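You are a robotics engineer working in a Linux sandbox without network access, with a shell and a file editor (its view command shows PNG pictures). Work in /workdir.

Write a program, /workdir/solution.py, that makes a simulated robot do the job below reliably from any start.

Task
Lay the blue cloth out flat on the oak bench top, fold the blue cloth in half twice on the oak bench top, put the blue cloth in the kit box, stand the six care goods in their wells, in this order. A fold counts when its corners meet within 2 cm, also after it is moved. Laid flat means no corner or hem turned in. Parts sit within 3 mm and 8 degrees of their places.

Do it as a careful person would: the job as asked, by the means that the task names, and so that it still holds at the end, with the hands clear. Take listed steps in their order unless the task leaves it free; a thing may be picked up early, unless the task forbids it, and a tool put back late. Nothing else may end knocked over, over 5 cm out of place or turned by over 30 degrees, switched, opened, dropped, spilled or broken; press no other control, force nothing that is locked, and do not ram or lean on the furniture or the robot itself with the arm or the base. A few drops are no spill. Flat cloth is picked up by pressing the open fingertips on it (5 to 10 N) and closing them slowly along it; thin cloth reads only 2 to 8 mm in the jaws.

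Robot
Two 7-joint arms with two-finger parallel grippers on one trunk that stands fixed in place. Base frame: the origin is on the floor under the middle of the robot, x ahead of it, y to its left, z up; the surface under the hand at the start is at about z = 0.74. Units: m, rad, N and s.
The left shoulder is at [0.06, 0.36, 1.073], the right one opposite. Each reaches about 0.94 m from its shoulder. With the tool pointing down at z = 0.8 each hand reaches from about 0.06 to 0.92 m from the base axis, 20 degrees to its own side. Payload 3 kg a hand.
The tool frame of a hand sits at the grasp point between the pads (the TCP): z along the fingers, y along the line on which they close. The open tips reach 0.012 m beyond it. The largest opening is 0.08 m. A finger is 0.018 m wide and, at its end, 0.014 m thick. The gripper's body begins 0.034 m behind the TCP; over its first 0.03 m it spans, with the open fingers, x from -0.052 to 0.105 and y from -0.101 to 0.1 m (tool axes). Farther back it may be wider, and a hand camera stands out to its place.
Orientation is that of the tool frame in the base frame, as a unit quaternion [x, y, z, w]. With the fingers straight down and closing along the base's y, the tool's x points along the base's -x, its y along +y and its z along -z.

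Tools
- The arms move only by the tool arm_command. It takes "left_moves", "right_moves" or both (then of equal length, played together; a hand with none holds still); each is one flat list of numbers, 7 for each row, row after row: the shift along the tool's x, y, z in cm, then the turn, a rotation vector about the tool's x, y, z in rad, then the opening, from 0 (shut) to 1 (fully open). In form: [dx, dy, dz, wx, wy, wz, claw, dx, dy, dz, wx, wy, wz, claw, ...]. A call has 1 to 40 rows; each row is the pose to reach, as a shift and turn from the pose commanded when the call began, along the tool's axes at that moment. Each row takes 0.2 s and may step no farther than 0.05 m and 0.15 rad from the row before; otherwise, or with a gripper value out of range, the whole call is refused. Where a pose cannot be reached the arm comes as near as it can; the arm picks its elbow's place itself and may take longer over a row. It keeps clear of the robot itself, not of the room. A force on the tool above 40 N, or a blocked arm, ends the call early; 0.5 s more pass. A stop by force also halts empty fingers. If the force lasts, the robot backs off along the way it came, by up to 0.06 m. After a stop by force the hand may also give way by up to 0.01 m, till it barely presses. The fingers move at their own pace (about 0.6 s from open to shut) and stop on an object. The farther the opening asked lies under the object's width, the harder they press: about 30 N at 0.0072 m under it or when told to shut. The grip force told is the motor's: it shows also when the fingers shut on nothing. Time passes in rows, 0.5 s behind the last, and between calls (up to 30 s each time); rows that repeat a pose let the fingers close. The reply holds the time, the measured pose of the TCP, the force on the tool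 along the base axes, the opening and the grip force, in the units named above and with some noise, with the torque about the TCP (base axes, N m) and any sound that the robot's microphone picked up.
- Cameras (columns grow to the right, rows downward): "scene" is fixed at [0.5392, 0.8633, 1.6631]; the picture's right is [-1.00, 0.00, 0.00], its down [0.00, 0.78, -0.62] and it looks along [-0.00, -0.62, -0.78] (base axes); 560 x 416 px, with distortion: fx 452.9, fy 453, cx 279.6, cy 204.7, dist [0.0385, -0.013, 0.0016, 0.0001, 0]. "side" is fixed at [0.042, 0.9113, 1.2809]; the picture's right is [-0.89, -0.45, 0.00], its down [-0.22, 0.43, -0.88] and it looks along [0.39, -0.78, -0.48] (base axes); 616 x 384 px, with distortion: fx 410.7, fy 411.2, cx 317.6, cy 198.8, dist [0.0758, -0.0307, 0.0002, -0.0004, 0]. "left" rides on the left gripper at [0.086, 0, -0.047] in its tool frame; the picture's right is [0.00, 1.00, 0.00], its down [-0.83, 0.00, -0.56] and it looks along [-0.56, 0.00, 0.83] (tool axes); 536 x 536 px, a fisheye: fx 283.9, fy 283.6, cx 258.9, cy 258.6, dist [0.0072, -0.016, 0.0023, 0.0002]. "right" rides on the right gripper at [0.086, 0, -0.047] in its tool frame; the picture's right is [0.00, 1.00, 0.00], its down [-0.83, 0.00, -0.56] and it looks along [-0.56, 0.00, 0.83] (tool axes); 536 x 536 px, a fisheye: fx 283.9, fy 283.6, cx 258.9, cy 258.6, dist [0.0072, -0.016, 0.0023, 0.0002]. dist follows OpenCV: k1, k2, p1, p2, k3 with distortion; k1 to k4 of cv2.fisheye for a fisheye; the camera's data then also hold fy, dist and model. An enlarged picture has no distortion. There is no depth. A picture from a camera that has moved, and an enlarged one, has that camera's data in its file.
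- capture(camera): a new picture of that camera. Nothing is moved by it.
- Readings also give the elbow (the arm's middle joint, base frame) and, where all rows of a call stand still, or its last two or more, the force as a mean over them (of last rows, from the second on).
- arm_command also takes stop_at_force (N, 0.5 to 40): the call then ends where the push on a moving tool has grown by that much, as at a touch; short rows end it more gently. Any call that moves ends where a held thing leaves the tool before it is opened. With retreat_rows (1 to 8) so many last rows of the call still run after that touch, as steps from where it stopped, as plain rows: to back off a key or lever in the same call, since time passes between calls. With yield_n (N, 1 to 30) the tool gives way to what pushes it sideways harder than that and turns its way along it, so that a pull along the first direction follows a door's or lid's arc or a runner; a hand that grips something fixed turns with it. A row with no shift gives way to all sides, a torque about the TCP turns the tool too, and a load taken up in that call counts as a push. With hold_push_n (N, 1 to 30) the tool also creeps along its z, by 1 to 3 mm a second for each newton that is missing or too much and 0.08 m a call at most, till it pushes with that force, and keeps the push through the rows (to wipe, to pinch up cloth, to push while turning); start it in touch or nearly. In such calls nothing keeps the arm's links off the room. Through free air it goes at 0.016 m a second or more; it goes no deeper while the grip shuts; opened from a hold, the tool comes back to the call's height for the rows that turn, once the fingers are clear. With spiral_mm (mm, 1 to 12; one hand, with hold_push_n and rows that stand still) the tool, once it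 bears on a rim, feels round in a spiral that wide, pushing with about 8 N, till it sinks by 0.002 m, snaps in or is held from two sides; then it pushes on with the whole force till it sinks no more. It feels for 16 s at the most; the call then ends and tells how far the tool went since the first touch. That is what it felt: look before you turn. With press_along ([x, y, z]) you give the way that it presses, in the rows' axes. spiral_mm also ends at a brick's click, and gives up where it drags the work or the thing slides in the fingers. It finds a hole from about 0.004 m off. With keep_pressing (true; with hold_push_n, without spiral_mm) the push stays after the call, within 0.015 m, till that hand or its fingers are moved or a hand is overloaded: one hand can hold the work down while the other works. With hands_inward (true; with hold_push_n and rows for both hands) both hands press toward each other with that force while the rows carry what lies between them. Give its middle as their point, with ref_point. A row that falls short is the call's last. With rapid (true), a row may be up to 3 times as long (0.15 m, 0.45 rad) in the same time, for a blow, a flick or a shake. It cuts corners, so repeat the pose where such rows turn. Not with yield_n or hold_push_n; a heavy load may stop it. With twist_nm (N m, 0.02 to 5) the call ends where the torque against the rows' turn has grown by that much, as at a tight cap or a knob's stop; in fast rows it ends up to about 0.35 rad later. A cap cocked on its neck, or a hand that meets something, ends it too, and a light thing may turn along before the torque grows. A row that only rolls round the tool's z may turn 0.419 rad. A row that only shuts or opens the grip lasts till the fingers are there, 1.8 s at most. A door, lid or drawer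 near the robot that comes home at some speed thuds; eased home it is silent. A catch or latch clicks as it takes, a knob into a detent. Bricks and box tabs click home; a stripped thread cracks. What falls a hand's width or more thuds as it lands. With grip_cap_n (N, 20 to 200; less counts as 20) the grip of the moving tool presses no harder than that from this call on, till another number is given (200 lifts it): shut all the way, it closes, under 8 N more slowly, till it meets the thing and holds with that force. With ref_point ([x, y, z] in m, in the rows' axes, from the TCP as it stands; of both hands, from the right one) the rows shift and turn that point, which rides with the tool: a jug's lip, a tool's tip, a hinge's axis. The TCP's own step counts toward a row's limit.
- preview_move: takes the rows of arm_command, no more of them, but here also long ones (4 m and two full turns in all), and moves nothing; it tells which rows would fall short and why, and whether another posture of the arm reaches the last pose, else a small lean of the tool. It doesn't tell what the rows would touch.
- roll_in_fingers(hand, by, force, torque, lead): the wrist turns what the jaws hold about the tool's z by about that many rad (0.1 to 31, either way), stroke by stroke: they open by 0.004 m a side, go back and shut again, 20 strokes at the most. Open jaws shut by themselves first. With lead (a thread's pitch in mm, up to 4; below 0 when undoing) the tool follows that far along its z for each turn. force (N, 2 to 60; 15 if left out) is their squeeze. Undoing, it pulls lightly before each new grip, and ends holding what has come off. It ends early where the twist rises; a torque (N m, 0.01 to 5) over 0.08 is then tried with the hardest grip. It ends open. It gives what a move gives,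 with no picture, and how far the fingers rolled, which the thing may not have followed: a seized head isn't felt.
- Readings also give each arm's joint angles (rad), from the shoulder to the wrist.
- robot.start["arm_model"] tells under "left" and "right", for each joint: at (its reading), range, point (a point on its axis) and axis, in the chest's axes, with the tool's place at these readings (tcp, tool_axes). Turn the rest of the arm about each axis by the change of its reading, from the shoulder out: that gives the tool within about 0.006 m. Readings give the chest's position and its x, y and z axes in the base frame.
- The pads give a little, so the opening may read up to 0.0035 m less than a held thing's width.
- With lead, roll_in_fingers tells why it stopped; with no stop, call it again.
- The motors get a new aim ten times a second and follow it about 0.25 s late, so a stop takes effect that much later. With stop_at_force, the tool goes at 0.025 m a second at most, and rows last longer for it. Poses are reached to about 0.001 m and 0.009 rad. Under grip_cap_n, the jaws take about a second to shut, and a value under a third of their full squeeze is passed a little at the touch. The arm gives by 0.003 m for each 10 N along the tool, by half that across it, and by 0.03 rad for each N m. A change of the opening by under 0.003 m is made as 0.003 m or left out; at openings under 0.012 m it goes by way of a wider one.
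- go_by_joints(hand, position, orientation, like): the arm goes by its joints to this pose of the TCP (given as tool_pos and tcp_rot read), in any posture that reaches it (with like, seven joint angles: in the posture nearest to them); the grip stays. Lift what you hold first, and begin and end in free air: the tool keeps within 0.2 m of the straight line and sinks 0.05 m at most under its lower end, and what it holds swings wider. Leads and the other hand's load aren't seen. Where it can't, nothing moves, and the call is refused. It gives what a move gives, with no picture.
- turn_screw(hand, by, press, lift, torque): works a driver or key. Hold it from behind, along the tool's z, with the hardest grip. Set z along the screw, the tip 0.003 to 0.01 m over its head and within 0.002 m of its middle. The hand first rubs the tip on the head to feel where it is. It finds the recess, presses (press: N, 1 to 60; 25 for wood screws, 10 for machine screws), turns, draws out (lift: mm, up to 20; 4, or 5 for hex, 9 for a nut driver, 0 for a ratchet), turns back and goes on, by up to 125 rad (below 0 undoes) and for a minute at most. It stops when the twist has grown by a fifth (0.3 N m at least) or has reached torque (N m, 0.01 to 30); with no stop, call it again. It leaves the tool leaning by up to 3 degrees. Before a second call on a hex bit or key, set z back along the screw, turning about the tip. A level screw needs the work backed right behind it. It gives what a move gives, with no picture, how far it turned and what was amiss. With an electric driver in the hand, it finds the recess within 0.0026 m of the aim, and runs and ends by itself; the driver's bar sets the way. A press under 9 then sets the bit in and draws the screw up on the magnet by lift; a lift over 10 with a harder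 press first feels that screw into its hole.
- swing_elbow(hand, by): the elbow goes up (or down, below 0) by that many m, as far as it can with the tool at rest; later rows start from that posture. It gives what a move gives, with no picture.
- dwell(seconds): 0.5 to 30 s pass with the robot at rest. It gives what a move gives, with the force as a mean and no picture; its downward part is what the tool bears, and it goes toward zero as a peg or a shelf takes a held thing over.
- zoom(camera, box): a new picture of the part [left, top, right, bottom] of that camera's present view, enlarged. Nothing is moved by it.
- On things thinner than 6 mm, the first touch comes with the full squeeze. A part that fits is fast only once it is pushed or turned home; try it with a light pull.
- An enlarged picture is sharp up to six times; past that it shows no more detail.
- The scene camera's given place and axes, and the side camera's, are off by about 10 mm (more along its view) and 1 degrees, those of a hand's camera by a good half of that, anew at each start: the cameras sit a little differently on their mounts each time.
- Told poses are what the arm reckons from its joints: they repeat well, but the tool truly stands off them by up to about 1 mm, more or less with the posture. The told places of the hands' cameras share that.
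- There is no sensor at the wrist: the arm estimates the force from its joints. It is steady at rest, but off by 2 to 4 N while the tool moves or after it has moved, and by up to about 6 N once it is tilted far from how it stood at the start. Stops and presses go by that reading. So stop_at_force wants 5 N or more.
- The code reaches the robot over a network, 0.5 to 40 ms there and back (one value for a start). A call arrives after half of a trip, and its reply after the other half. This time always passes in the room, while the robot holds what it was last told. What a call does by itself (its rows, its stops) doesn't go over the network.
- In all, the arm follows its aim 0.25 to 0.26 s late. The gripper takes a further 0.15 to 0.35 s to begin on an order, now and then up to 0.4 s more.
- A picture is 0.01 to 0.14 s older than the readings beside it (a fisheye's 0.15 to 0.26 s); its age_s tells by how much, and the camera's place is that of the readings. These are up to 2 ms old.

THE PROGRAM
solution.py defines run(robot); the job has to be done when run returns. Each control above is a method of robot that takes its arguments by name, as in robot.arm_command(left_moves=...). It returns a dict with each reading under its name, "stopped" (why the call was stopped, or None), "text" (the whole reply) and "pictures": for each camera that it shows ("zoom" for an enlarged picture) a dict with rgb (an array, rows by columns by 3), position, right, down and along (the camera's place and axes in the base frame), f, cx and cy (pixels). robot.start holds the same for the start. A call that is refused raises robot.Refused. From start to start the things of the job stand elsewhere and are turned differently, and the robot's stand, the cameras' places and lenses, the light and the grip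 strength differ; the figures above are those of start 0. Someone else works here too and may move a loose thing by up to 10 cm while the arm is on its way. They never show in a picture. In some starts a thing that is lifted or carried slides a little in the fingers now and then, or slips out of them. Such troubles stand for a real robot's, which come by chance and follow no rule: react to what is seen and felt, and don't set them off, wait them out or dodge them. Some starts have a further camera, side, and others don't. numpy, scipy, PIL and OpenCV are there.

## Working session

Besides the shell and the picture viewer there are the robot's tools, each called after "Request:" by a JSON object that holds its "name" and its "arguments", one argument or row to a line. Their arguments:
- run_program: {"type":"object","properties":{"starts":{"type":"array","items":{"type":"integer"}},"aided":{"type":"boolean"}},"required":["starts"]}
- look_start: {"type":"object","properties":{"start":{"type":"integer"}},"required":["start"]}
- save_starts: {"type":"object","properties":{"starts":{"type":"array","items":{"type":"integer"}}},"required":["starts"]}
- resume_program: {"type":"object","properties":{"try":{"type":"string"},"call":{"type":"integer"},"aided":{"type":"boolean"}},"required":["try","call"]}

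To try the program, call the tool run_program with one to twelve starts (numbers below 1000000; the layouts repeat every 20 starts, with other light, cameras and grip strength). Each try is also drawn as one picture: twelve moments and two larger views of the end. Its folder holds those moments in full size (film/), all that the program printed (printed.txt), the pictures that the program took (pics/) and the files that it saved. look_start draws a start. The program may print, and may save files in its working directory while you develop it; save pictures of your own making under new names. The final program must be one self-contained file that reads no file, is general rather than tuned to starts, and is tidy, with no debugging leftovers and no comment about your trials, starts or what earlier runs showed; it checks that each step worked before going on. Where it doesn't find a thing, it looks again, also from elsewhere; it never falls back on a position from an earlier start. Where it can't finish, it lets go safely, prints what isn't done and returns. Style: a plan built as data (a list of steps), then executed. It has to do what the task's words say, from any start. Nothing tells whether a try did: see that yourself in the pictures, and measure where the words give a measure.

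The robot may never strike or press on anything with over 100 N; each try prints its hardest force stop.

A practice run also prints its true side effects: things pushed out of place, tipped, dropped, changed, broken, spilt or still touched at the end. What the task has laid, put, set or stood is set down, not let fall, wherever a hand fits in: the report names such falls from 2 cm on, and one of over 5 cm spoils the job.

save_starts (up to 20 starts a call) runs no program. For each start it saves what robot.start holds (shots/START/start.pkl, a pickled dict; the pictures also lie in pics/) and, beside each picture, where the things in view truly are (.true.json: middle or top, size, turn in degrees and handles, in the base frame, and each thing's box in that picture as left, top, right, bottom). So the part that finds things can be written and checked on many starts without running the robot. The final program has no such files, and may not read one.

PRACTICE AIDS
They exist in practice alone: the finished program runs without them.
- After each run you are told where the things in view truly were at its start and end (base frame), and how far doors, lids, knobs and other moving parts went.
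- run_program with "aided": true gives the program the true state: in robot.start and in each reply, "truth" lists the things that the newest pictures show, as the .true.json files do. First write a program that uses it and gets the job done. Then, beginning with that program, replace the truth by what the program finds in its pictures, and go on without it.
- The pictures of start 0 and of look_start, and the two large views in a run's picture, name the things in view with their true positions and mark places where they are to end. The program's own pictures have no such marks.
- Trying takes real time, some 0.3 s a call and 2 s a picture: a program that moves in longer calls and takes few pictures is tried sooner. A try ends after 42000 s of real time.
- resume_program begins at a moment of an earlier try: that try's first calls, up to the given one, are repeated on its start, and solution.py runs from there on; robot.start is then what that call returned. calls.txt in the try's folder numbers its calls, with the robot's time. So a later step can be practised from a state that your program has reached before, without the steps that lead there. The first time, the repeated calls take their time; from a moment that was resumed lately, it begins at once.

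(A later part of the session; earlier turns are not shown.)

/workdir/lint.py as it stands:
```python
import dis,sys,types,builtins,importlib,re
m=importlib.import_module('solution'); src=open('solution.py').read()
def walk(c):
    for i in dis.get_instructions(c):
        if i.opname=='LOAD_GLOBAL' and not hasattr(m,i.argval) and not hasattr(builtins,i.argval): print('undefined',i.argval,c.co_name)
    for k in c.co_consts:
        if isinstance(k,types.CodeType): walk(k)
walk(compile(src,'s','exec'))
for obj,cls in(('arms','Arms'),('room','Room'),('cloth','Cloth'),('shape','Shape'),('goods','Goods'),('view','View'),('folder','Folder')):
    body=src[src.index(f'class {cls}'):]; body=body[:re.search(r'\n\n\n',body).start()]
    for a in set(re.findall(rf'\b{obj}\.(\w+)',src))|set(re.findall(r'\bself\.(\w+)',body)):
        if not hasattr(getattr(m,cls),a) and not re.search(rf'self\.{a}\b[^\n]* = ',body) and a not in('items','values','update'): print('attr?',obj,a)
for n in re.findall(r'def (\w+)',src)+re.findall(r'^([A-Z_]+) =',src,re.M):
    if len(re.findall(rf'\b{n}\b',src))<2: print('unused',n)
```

Request:
{"name": "run_program", "arguments": {
  "starts": [60,61,62,63,64,65,66,68,69,70,72,77],
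  "aided": true
}}

```text
start 60: the program ran to its end; ended at 539 s after 250 calls; force stops 0; side effects: none; picture: runs/060_start60/film.png
truly, at the start (base frame, m): blue cloth middle [0.616, 0.327, 0.76], its own corners [[0.531, 0.369, 0.746], [0.606, 0.312, 0.741], [0.586, 0.267, 0.743], [0.659, 0.414, 0.741]], 24% lying open; oak bench top top [0.69, -0.04, 0.74], turned -90.0 degrees; kit box top [0.6, -0.218, 0.744], turned -90.0 degrees; teal wash bottle middle [0.465, -0.134, 0.775], turned -50.0 degrees; yellow wax stick middle [0.522, -0.01, 0.768], turned 143.0 degrees; pink polish jar middle [0.406, -0.254, 0.761], turned -122.0 degrees; red dusting brush middle [0.379, -0.425, 0.768], turned 6.0 degrees; green silk reel middle [0.481, -0.507, 0.763], turned 149.0 degrees; purple pearl vial middle [0.374, -0.196, 0.765], turned 101.0 degrees; navy kit box middle [0.6, -0.27, 0.753], turned -90.0 degrees; purple seed bead jar middle [0.975, 0.28, 0.782], turned -81.0 degrees
truly, at the end (base frame, m): blue cloth middle [0.621, 0.042, 0.745], its own corners [[0.708, 0.089, 0.741], [0.673, 0.103, 0.752], [0.694, 0.099, 0.741], [0.701, 0.094, 0.741]], 27% lying open; oak bench top top [0.69, -0.04, 0.74], turned -90.0 degrees; kit box top [0.6, -0.218, 0.744], turned -90.0 degrees; teal wash bottle middle [0.761, -0.375, 0.775], turned -80.0 degrees; yellow wax stick middle [0.611, -0.485, 0.768], turned 91.0 degrees; pink polish jar middle [0.406, -0.254, 0.761], turned -122.0 degrees; red dusting brush middle [0.379, -0.425, 0.768], turned 6.0 degrees; green silk reel middle [0.481, -0.507, 0.763], turned 149.0 degrees; purple pearl vial middle [0.374, -0.196, 0.765], turned 101.0 degrees; navy kit box middle [0.6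, -0.27, 0.753], turned -90.0 degrees
while spreading the cloth: the cloth is not in the fingers
could not fold the cloth in half again: again

start 61: the program ran to its end; ended at 624 s after 297 calls; force stops 0; side effects: none; picture: runs/060_start61/film.png
truly, at the start (base frame, m): blue cloth middle [0.677, 0.165, 0.76], its own corners [[0.602, 0.235, 0.744], [0.647, 0.173, 0.743], [0.642, 0.098, 0.772], [0.762, 0.228, 0.741]], 25% lying open; oak bench top top [0.74, -0.14, 0.74], turned -90.0 degrees; kit box top [0.65, -0.318, 0.744], turned -90.0 degrees; teal wash bottle middle [0.498, -0.26, 0.775], turned -16.0 degrees; yellow wax stick middle [0.443, -0.365, 0.768], turned 30.0 degrees; pink polish jar middle [0.594, -0.109, 0.761], turned 7.0 degrees; red dusting brush middle [0.512, -0.447, 0.768], turned 33.0 degrees; green silk reel middle [0.418, -0.279, 0.763], turned 161.0 degrees; purple pearl vial middle [0.568, -0.182, 0.765], turned 167.0 degrees; navy kit box middle [0.65, -0.37, 0.753], turned -90.0 degrees; purple seed bead jar middle [1.025, 0.18, 0.782], turned -81.0 degrees; green seed bead jar middle [1.035, 0.27, 0.782], turned -90.0 degrees
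truly, at the end (base frame, m): blue cloth middle [0.545, 0.08, 0.743], its own corners [[0.612, 0.219, 0.744], [0.593, -0.048, 0.74], [0.609, -0.062, 0.746], [0.616, 0.218, 0.751]], 50% lying open; oak bench top top [0.74, -0.14, 0.74], turned -90.0 degrees; kit box top [0.65, -0.318, 0.744], turned -90.0 degrees; teal wash bottle middle [0.498, -0.26, 0.775], turned -16.0 degrees; yellow wax stick middle [0.443, -0.365, 0.768], turned 30.0 degrees; pink polish jar middle [0.51, -0.561, 0.761], turned -46.0 degrees; red dusting brush middle [0.512, -0.447, 0.768], turned 33.0 degrees; green silk reel middle [0.418, -0.279, 0.763], turned 161.0 degrees; purple pearl vial middle [0.631, -0.59, 0.765], turned 68.0 degrees; navy kit box middle [0.65, -0.37, 0.753], turned -90.0 degrees
could not fold the cloth in half again: the left hand cannot reach the cloth
could not fold the cloth in half again: the left hand cannot reach the cloth

start 62: the program ran to its end; ended at 624 s after 273 calls; force stops 0; side effects: none; picture: runs/060_start62/film.png
truly, at the start (base frame, m): blue cloth middle [0.53, 0.279, 0.759], its own corners [[0.459, 0.334, 0.76], [0.521, 0.277, 0.74], [0.5, 0.222, 0.742], [0.576, 0.364, 0.741]], 26% lying open; oak bench top top [0.59, -0.09, 0.74], turned -90.0 degrees; kit box top [0.5, -0.268, 0.744], turned -90.0 degrees; teal wash bottle middle [0.283, -0.321, 0.775], turned 44.0 degrees; yellow wax stick middle [0.377, -0.058, 0.768], turned -34.0 degrees; pink polish jar middle [0.299, -0.205, 0.761], turned 108.0 degrees; red dusting brush middle [0.355, -0.404, 0.768], turned 11.0 degrees; green silk reel middle [0.36, -0.578, 0.763], turned 87.0 degrees; purple pearl vial middle [0.33, -0.513, 0.765],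 turned -81.0 degrees; navy kit box middle [0.5, -0.32, 0.753], turned -90.0 degrees; purple seed bead jar middle [0.875, 0.23, 0.782], turned -81.0 degrees; green seed bead jar middle [0.885, 0.32, 0.782], turned -90.0 degrees; orange seed bead jar middle [0.87, 0.41, 0.782], turned -99.0 degrees
truly, at the end (base frame, m): blue cloth middle [0.551, 0.084, 0.742], its own corners [[0.429, 0.221, 0.741], [0.7, 0.215, 0.756], [0.673, -0.057, 0.744], [0.412, -0.038, 0.747]], 91% lying open; oak bench top top [0.59, -0.09, 0.74], turned -90.0 degrees; kit box top [0.5, -0.268, 0.744], turned -90.0 degrees; teal wash bottle middle [0.283, -0.321, 0.775], turned 44.0 degrees; yellow wax stick middle [0.51, -0.54, 0.768], turned -100.0 degrees; pink polish jar middle [0.299, -0.205, 0.761], turned 108.0 degrees; red dusting brush middle [0.355, -0.404, 0.768], turned 11.0 degrees; green silk reel middle [0.36, -0.578, 0.763], turned 87.0 degrees; purple pearl vial middle [0.33, -0.513, 0.765], turned -81.0 degrees; navy kit box middle [0.5, -0.32, 0.753], turned -90.0 degrees; orange seed bead jar middle [0.87, 0.41, 0.782], turned -99.0 degrees; green seed bead jar middle [0.885, 0.32, 0.782], turned -90.0 degrees; purple seed bead jar middle [0.875, 0.23, 0.782], turned -81.0 degrees
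could not fold the cloth in half again: the left hand cannot reach the cloth

start 63: the program ran to its end; ended at 647 s after 282 calls; force stops 3, the hardest at 62 N; side effects: none; picture: runs/060_start63/film.png
truly, at the start (base frame, m): blue cloth middle [0.567, 0.358, 0.76], its own corners [[0.463, 0.354, 0.749], [0.539, 0.319, 0.743], [0.6, 0.264, 0.757], [0.611, 0.438, 0.741]], 25% lying open; oak bench top top [0.69, 0.01, 0.74], turned -90.0 degrees; kit box top [0.6, -0.168, 0.744], turned -90.0 degrees; teal wash bottle middle [0.383, -0.354, 0.775], turned 135.0 degrees; yellow wax stick middle [0.533, -0.441, 0.768], turned 7.0 degrees; pink polish jar middle [0.516, 0.053, 0.761], turned -88.0 degrees; red dusting brush middle [0.371, -0.238, 0.768], turned -4.0 degrees; green silk reel middle [0.455, -0.263, 0.763], turned 111.0 degrees; purple pearl vial middle [0.404, -0.305, 0.765], turned -14.0 degrees; navy kit box middle [0.6, -0.22, 0.753], turned -90.0 degrees
truly, at the end (base frame, m): blue cloth middle [0.53, 0.118, 0.743], its own corners [[0.649, 0.274, 0.741], [0.67, 0.006, 0.741], [0.4, -0.037, 0.741], [0.447, 0.241, 0.741]], 89% lying open; oak bench top top [0.69, 0.01, 0.74], turned -90.0 degrees; kit box top [0.6, -0.168, 0.744], turned -90.0 degrees; teal wash bottle middle [0.383, -0.354, 0.775], turned 135.0 degrees; yellow wax stick middle [0.533, -0.441, 0.768], turned 7.0 degrees; pink polish jar middle [0.652, -0.439, 0.761], turned -138.0 degrees; red dusting brush middle [0.371, -0.238, 0.768], turned -4.0 degrees; green silk reel middle [0.455, -0.263, 0.763], turned 111.0 degrees; purple pearl vial middle [0.404, -0.305, 0.765], turned -14.0 degrees; navy kit box middle [0.6, -0.22, 0.753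], turned -90.0 degrees
while spreading the cloth: the cloth is not in the fingers

start 64: the program ran to its end; ended at 579 s after 264 calls; force stops 0; side effects: none; picture: runs/060_start64/film.png
truly, at the start (base frame, m): blue cloth middle [0.604, 0.157, 0.759], its own corners [[0.535, 0.229, 0.755], [0.58, 0.163, 0.741], [0.575, 0.091, 0.745], [0.69, 0.21, 0.741]], 29% lying open; oak bench top top [0.74, -0.09, 0.74], turned -90.0 degrees; kit box top [0.65, -0.268, 0.744], turned -90.0 degrees; teal wash bottle middle [0.471, -0.191, 0.775], turned -63.0 degrees; yellow wax stick middle [0.48, -0.312, 0.768], turned 83.0 degrees; pink polish jar middle [0.446, -0.111, 0.761], turned -118.0 degrees; red dusting brush middle [0.457, -0.486, 0.768], turned 1.0 degrees; green silk reel middle [0.467, -0.379, 0.763], turned -96.0 degrees; purple pearl vial middle [0.526, -0.042, 0.765], turned 79.0 degrees; navy kit box middle [0.65, -0.32, 0.753], turned -90.0 degrees
truly, at the end (base frame, m): blue cloth middle [0.597, 0.085, 0.742], its own corners [[0.477, -0.047, 0.741], [0.484, 0.232, 0.741], [0.66, 0.215, 0.748], [0.665, -0.054, 0.742]], 75% lying open; oak bench top top [0.74, -0.09, 0.74], turned -90.0 degrees; kit box top [0.65, -0.268, 0.744], turned -90.0 degrees; teal wash bottle middle [0.471, -0.191, 0.775], turned -63.0 degrees; yellow wax stick middle [0.48, -0.312, 0.768], turned 83.0 degrees; pink polish jar middle [0.592, -0.539, 0.761], turned 156.0 degrees; red dusting brush middle [0.457, -0.486, 0.768], turned 1.0 degrees; green silk reel middle [0.467, -0.379, 0.763], turned -96.0 degrees; purple pearl vial middle [0.722, -0.539, 0.765], turned 30.0 degrees; navy kit box middle [0.65, -0.32, 0.753], turned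 -90.0 degrees
while spreading the cloth: the cloth is not in the fingers
while spreading the cloth: stopped on the way: stopped in row 3 (right hand): the arm was blocked (forearm on the other arm); the commanded pose is now the measured one
while spreading the cloth: the cloth is not in the fingers
while spreading the cloth: the cloth is not in the fingers

start 65: the program ran to its end; ended at 499 s after 219 calls; force stops 3, the hardest at 57 N; side effects: none; picture: runs/060_start65/film.png
truly, at the start (base frame, m): blue cloth middle [0.547, 0.423, 0.757], its own corners [[0.471, 0.487, 0.746], [0.535, 0.417, 0.74], [0.527, 0.293, 0.741], [0.634, 0.503, 0.741]], 32% lying open; oak bench top top [0.64, 0.06, 0.74], turned -90.0 degrees; kit box top [0.55, -0.118, 0.744], turned -90.0 degrees; teal wash bottle middle [0.33, -0.331, 0.775], turned 81.0 degrees; yellow wax stick middle [0.417, -0.362, 0.768], turned 157.0 degrees; pink polish jar middle [0.388, -0.159, 0.761], turned -132.0 degrees; red dusting brush middle [0.49, -0.429, 0.768], turned 26.0 degrees; green silk reel middle [0.33, -0.229, 0.763], turned 24.0 degrees; purple pearl vial middle [0.412, 0.035, 0.765], turned -66.0 degrees; navy kit box middle [0.55, -0.17, 0.753], turned -90.0 degrees; purple seed bead jar middle [0.925, 0.38, 0.782], turned -81.0 degrees
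truly, at the end (base frame, m): blue cloth middle [0.498, 0.206, 0.744], its own corners [[0.581, 0.381, 0.747], [0.592, 0.142, 0.741], [0.398, 0.045, 0.742], [0.473, 0.289, 0.74]], 73% lying open; oak bench top top [0.64, 0.06, 0.74], turned -90.0 degrees; kit box top [0.55, -0.118, 0.744], turned -90.0 degrees; teal wash bottle middle [0.33, -0.331, 0.775], turned 81.0 degrees; yellow wax stick middle [0.417, -0.362, 0.768], turned 157.0 degrees; pink polish jar middle [0.388, -0.159, 0.761], turned -132.0 degrees; red dusting brush middle [0.49, -0.429, 0.768], turned 26.0 degrees; green silk reel middle [0.33, -0.229, 0.763], turned 24.0 degrees; purple pearl vial middle [0.601, -0.389, 0.765], turned -116.0 degrees; navy kit box middle [0.55, -0.17, 0.753], turned -90.0 degrees; purple seed bead jar middle [0.925, 0.38, 0.782], turned -81.0 degrees
while spreading the cloth: the cloth is not in the fingers
while spreading the cloth: the cloth is not in the fingers
while spreading the cloth: the cloth is not in the fingers

start 66: the program ran to its end; ended at 595 s after 269 calls; force stops 0; side effects: none; picture: runs/060_start66/film.png
truly, at the start (base frame, m): blue cloth middle [0.456, 0.239, 0.761], its own corners [[0.374, 0.268, 0.753], [0.447, 0.235, 0.741], [0.422, 0.182, 0.741], [0.501, 0.337, 0.741]], 24% lying open; oak bench top top [0.59, -0.09, 0.74], turned -90.0 degrees; kit box top [0.5, -0.268, 0.744], turned -90.0 degrees; teal wash bottle middle [0.408, -0.503, 0.775], turned -80.0 degrees; yellow wax stick middle [0.364, -0.231, 0.768], turned 68.0 degrees; pink polish jar middle [0.374, -0.119, 0.761], turned 7.0 degrees; red dusting brush middle [0.303, -0.413, 0.768], turned -24.0 degrees; green silk reel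 middle [0.36, -0.288, 0.763], turned 93.0 degrees; purple pearl vial middle [0.29, -0.493, 0.765], turned -11.0 degrees; navy kit box middle [0.5, -0.32, 0.753], turned -90.0 degrees; purple seed bead jar middle [0.875, 0.23, 0.782], turned -81.0 degrees; green seed bead jar middle [0.885, 0.32, 0.782], turned -90.0 degrees
truly, at the end (base frame, m): blue cloth middle [0.5, 0.049, 0.745], its own corners [[0.551, 0.132, 0.743], [0.554, 0.127, 0.743], [0.559, 0.113, 0.741], [0.552, 0.128, 0.747]], 26% lying open; oak bench top top [0.59, -0.09, 0.74], turned -90.0 degrees; kit box top [0.5, -0.268, 0.744], turned -90.0 degrees; teal wash bottle middle [0.408, -0.503, 0.775], turned -80.0 degrees; yellow wax stick middle [0.364, -0.231, 0.768], turned 68.0 degrees; pink polish jar middle [0.52, -0.536, 0.761], turned -17.0 degrees; red dusting brush middle [0.303, -0.413, 0.768], turned -24.0 degrees; green silk reel middle [0.36, -0.288, 0.763], turned 93.0 degrees; purple pearl vial middle [0.29, -0.493, 0.765], turned -11.0 degrees; navy kit box middle [0.5, -0.32, 0.753], turned -90.0 degrees; orange seed bead jar middle [0.87, 0.41, 0.782], turned -99.0 degrees; green seed bead jar middle [0.885, 0.32, 0.782], turned -90.0 degrees; purple seed bead jar middle [0.875, 0.23, 0.782], turned -81.0 degrees
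could not fold the cloth in half again: the left hand cannot reach the cloth
could not fold the cloth in half again: again

start 68: the program ran to its end; ended at 618 s after 288 calls; force stops 2, the hardest at 55 N; side effects: none; picture: runs/060_start68/film.png
truly, at the start (base frame, m): blue cloth middle [0.451, 0.436, 0.758], its own corners [[0.351, 0.44, 0.751], [0.434, 0.422, 0.741], [0.473, 0.364, 0.755], [0.446, 0.542, 0.741]], 29% lying open; oak bench top top [0.54, 0.06, 0.74], turned -90.0 degrees; kit box top [0.45, -0.118, 0.744], turned -90.0 degrees; teal wash bottle middle [0.269, 0.069, 0.775], turned 47.0 degrees; yellow wax stick middle [0.306, -0.005, 0.768], turned -146.0 degrees; pink polish jar middle [0.29, -0.191, 0.761], turned 88.0 degrees; red dusting brush middle [0.396, -0.369, 0.768], turned 3.0 degrees; green silk reel middle [0.315, -0.313, 0.763], turned 177.0 degrees; purple pearl vial middle [0.255, -0.276, 0.765], turned 146.0 degrees; navy kit box middle [0.45, -0.17, 0.753], turned -90.0 degrees
truly, at the end (base frame, m): blue cloth middle [0.483, 0.154, 0.752], its own corners [[0.47, 0.205, 0.758], [0.592, 0.183, 0.744], [0.598, 0.194, 0.765], [0.409, 0.189, 0.742]], 25% lying open; oak bench top top [0.54, 0.06, 0.74], turned -90.0 degrees; kit box top [0.45, -0.118, 0.744], turned -90.0 degrees; teal wash bottle middle [0.576, -0.182, 0.755], turned 13.0 degrees; yellow wax stick middle [0.508, -0.393, 0.768], turned 109.0 degrees; pink polish jar middle [0.29, -0.191, 0.761], turned 88.0 degrees; red dusting brush middle [0.396, -0.369, 0.768], turned 3.0 degrees; green silk reel middle [0.315, -0.313, 0.763], turned 177.0 degrees; purple pearl vial middle [0.255, -0.276, 0.765], turned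 146.0 degrees; navy kit box middle [0.45, -0.17, 0.753], turned -90.0 degrees; purple seed bead jar middle [0.847, 0.39, 0.782], turned -91.0 degrees; green seed bead jar middle [0.835, 0.47, 0.782], turned -90.0 degrees; orange seed bead jar middle [0.82, 0.56, 0.782], turned -99.0 degrees
could not get the teal wash bottle out of the cloth's way: stopped on the way: stopped in row 21 (right hand): the held thing left the tool; the commanded pose is now the measured one
while spreading the cloth: the cloth is not in the fingers
while spreading the cloth: the cloth is not in the fingers
could not fold the cloth in half again: again

start 69: the program ran to its end; ended at 548 s after 237 calls; force stops 0; side effects: none; picture: runs/060_start69/film.png
truly, at the start (base frame, m): blue cloth middle [0.584, 0.232, 0.756], its own corners [[0.508, 0.314, 0.753], [0.561, 0.233, 0.741], [0.592, 0.089, 0.741], [0.651, 0.296, 0.741]], 31% lying open; oak bench top top [0.64, -0.09, 0.74], turned -90.0 degrees; kit box top [0.55, -0.268, 0.744], turned -90.0 degrees; teal wash bottle middle [0.352, -0.225, 0.775], turned 7.0 degrees; yellow wax stick middle [0.411, -0.225, 0.768], turned 156.0 degrees; pink polish jar middle [0.434, -0.123, 0.761], turned 100.0 degrees; red dusting brush middle [0.387, -0.48, 0.768], turned -18.0 degrees; green silk reel middle [0.317, -0.292, 0.763], turned 80.0 degrees; purple pearl vial middle [0.385, -0.341, 0.765], turned 173.0 degrees; navy kit box middle [0.55, -0.32, 0.753], turned -90.0 degrees
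truly, at the end (base frame, m): blue cloth middle [0.637, 0.067, 0.749], its own corners [[0.485, 0.086, 0.749], [0.664, 0.005, 0.767], [0.657, -0.023, 0.741], [0.68, 0.229, 0.746]], 46% lying open; oak bench top top [0.64, -0.09, 0.74], turned -90.0 degrees; kit box top [0.55, -0.268, 0.744], turned -90.0 degrees; teal wash bottle middle [0.352, -0.225, 0.775], turned 7.0 degrees; yellow wax stick middle [0.411, -0.225, 0.768], turned 156.0 degrees; pink polish jar middle [0.491, -0.538, 0.761], turned 57.0 degrees; red dusting brush middle [0.387, -0.48, 0.768], turned -18.0 degrees; green silk reel middle [0.317, -0.292, 0.763], turned 80.0 degrees; purple pearl vial middle [0.385, -0.341, 0.765], turned 173.0 degrees; navy kit box middle [0.55, -0.32, 0.753], turned -90.0 degrees; orange seed bead jar middle [0.92, 0.41, 0.782], turned -99.0 degrees; green seed bead jar middle [0.935, 0.32, 0.782], turned -90.0 degrees
could not fold the cloth in half again: the left hand cannot reach the cloth
while spreading the cloth: the cloth is not in the fingers
while spreading the cloth: the cloth is not in the fingers

start 70: the program ran to its end; ended at 588 s after 259 calls; force stops 1, the hardest at 40 N; side effects: none; picture: runs/060_start70/film.png
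truly, at the start (base frame, m): blue cloth middle [0.641, 0.133, 0.757], its own corners [[0.541, 0.146, 0.747], [0.625, 0.119, 0.741], [0.672, 0.08, 0.757], [0.672, 0.227, 0.741]], 29% lying open; oak bench top top [0.74, -0.14, 0.74], turned -90.0 degrees; kit box top [0.65, -0.318, 0.744], turned -90.0 degrees; teal wash bottle middle [0.438, -0.357, 0.775], turned -147.0 degrees; yellow wax stick middle [0.558, -0.622, 0.768], turned -147.0 degrees; pink polish jar middle [0.459, -0.272, 0.761], turned 156.0 degrees; red dusting brush middle [0.603, -0.543, 0.768], turned -23.0 degrees; green silk reel middle [0.499, -0.128, 0.763], turned 114.0 degrees; purple pearl vial middle [0.517, -0.513, 0.765], turned -130.0 degrees; navy kit box middle [0.65, -0.37, 0.753], turned -90.0 degrees
truly, at the end (base frame, m): blue cloth middle [0.591, 0.077, 0.744], its own corners [[0.656, -0.057, 0.741], [0.716, 0.212, 0.747], [0.483, 0.213, 0.741], [0.505, -0.028, 0.741]], 77% lying open; oak bench top top [0.74, -0.14, 0.74], turned -90.0 degrees; kit box top [0.65, -0.318, 0.744], turned -90.0 degrees; teal wash bottle middle [0.438, -0.357, 0.775], turned -147.0 degrees; yellow wax stick middle [0.558, -0.622, 0.768], turned -147.0 degrees; pink polish jar middle [0.459, -0.272, 0.761], turned 156.0 degrees; red dusting brush middle [0.603, -0.543, 0.768], turned -23.0 degrees; green silk reel middle [0.709, -0.584, 0.763], turned 67.0 degrees; purple pearl vial middle [0.517, -0.513, 0.765], turned -130.0 degrees; navy kit box middle [0.65, -0.37, 0.753], turned -90.0 degrees
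while spreading the cloth: the cloth is not in the fingers

start 72: the program ran to its end; ended at 555 s after 254 calls; force stops 1, the hardest at 41 N; side effects: none; picture: runs/060_start72/film.png
truly, at the start (base frame, m): blue cloth middle [0.696, 0.382, 0.759], its own corners [[0.611, 0.443, 0.751], [0.672, 0.391, 0.741], [0.667, 0.324, 0.753], [0.773, 0.479, 0.741]], 32% lying open; oak bench top top [0.79, 0.01, 0.74], turned -90.0 degrees; kit box top [0.7, -0.168, 0.744], turned -90.0 degrees; teal wash bottle middle [0.643, 0.089, 0.775], turned 47.0 degrees; yellow wax stick middle [0.518, -0.219, 0.768], turned 27.0 degrees; pink polish jar middle [0.568, -0.428, 0.761], turned 144.0 degrees; red dusting brush middle [0.514, -0.387, 0.768], turned 4.0 degrees; green silk reel middle [0.552, -0.097, 0.763], turned 155.0 degrees; purple pearl vial middle [0.483, -0.304, 0.765], turned -70.0 degrees; navy kit box middle [0.7, -0.22, 0.753], turned -90.0 degrees
truly, at the end (base frame, m): blue cloth middle [0.522, 0.125, 0.747], its own corners [[0.606, 0.065, 0.741], [0.577, 0.003, 0.755], [0.536, 0.258, 0.741], [0.48, 0.246, 0.741]], 33% lying open; oak bench top top [0.79, 0.01, 0.74], turned -90.0 degrees; kit box top [0.7, -0.168, 0.744], turned -90.0 degrees; teal wash bottle middle [0.79, -0.457, 0.775], turned 2.0 degrees; yellow wax stick middle [0.518, -0.219, 0.768], turned 27.0 degrees; pink polish jar middle [0.568, -0.428, 0.761], turned 144.0 degrees; red dusting brush middle [0.514, -0.387, 0.768], turned 4.0 degrees; green silk reel middle [0.711, -0.438, 0.763], turned 120.0 degrees; purple pearl vial middle [0.483, -0.304, 0.765], turned -70.0 degrees; navy kit box middle [0.7, -0.22, 0.753], turned -90.0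 degrees
while spreading the cloth: the cloth is not in the fingers
while spreading the cloth: the cloth is not in the fingers

start 77: the program ran to its end; ended at 516 s after 233 calls; force stops 0; side effects: none; picture: runs/060_start77/film.png
truly, at the start (base frame, m): blue cloth middle [0.541, 0.432, 0.757], its own corners [[0.441, 0.451, 0.766], [0.514, 0.42, 0.742], [0.547, 0.33, 0.755], [0.595, 0.526, 0.741]], 27% lying open; oak bench top top [0.64, 0.06, 0.74], turned -90.0 degrees; kit box top [0.55, -0.118, 0.744], turned -90.0 degrees; teal wash bottle middle [0.382, -0.184, 0.775], turned -36.0 degrees; yellow wax stick middle [0.518, -0.381, 0.768], turned 64.0 degrees; pink polish jar middle [0.429, 0.098, 0.761], turned 82.0 degrees; red dusting brush middle [0.475, -0.379, 0.768], turned -8.0 degrees; green silk reel middle [0.386, -0.44, 0.763], turned -28.0 degrees; purple pearl vial middle [0.439, -0.375, 0.765], turned 109.0 degrees; navy kit box middle [0.55, -0.17, 0.753], turned -90.0 degrees
truly, at the end (base frame, m): blue cloth middle [0.623, 0.149, 0.748], its own corners [[0.627, 0.301, 0.741], [0.495, 0.218, 0.755], [0.604, -0.019, 0.748], [0.589, 0.061, 0.744]], 50% lying open; oak bench top top [0.64, 0.06, 0.74], turned -90.0 degrees; kit box top [0.55, -0.118, 0.744], turned -90.0 degrees; teal wash bottle middle [0.382, -0.184, 0.775], turned -36.0 degrees; yellow wax stick middle [0.518, -0.381, 0.768], turned 64.0 degrees; pink polish jar middle [0.631, -0.389, 0.761], turned 28.0 degrees; red dusting brush middle [0.475, -0.379, 0.768], turned -8.0 degrees; green silk reel middle [0.386, -0.44, 0.763], turned -28.0 degrees; purple pearl vial middle [0.439, -0.375, 0.765], turned 109.0 degrees;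 navy kit box middle [0.55, -0.17, 0.753], turned -90.0 degrees; purple seed bead jar middle [0.925, 0.38, 0.782], turned -81.0 degrees
while spreading the cloth: the cloth is not in the fingers
could not fold the cloth in half again: again
```

```bash
cd /workdir && ls && wc -l src/*.py dev/*.py && cat build.sh && cat sumrun.sh lg.sh
```

```text
build.sh
cam.py
dev
kin.py
lg.sh
lint.py
m1.txt
m2.txt
mock.py
mock2.py
mounts6.pkl
off.py
pics
queue.txt
r.sh
runs
sh2.py
sheet.py
shots
solution.py
src
src_037
src_053
src_old
start0
sumrun.sh
sumstarts.py
t1.py
t10.py
t11.py
t12.py
t13.py
t14.py
t15.py
t16.py
t17.py
t18.py
t19.py
t2.py
t20.py
t21.py
t22.py
t23.py
t24.py
t25.py
t26.py
t27.py
t28.py
t29.py
t3.py
t30.py
t31.py
t32.py
t33.py
t34.py
t35.py
t36.py
t37.py
t38.py
t39.py
t4.py
t40.py
t41.py
t42.py
t5.py
t6.py
t7.py
t8.py
t9.py
v
   388 src/a_core.py
    63 src/b_bench.py
   220 src/c_find.py
   123 src/d_shape.py
   191 src/e_room.py
   324 src/f_goods.py
   418 src/g_cloth.py
    59 src/h_plan.py
    45 dev/cyc.py
    19 dev/e1.py
     7 dev/e10.py
    16 dev/e11.py
    52 dev/e12.py
    16 dev/e2.py
    64 dev/e3.py
    42 dev/e4.py
    18 dev/e5.py
    22 dev/e6.py
    43 dev/e7.py
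    25 dev/e8.py
    68 dev/e9.py
    76 dev/fold.py
    68 dev/full.py
    19 dev/goods_test.py
    41 dev/hooks.py
    38 dev/k.py
   120 dev/lib.py
    22 dev/res.py
    37 dev/x.py
    22 dev/y.py
    13 dev/z.py
  2679 total
#!/bin/sh
cd /workdir; F=""; for n in "$@"; do F="$F dev/$n.py"; done; cat src/[a-y]*.py dev/hooks.py $F > solution.py; python3 lint.py
#!/bin/bash
# sumrun.sh RUN : cloth history per start
for d in runs/$1_start*; do f=$d/log.txt; echo "== ${d#*start} $(grep -h VARIANT $f | cut -c9-) real=$(grep -o 'real=[0-9]*' $f | tail -1 | cut -c6-)"; python3 - $f <<'PY'
import sys,re,numpy as np
o=[]
for l in open(sys.argv[1]):
    w=l.split()
    if l.startswith('SHAPE'):
        if w[1]=='end': continue
        if w[1].isdigit(): o.append(w[3][1:4])
        else:
            c=np.array(eval(l[l.index('[['):])); D=np.linalg.norm(c[:,None]-c,axis=2)
            m=D.max() if w[1]!='f1' else np.sort(D,axis=1)[:,1].max()
            o.append(f"\n   {w[1]} {l[l.index('frame')+6:l.index('|')].strip()} GAP={m:.0f}")
    elif l.startswith(('SMOOTH','LAY ','TOW','TROUBLE','BRUSH')): o.append({'SM':'s','LA':'L','TO':'T','TR':'!','BR':'b'}[l[:2]]+('o' if w[1]=='True' else ''))
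print('  ',' '.join(o))
PY
done
#!/bin/sh
# lg.sh RUN START : non-call lines of a log
grep -v '^#\|^left_\|^right_\|^left\|^righ' runs/$1_start$2/log.txt | sed 's/np.float64//g; s/Pose(.*yaw=(\(.\{5\}\).*lean_x=(\(.\{5\}\).*lean_y=(\(.\{5\}\).*gap[^)]*)/yaw \1 \2 \3/' | cut -c1-${3:-170}
```

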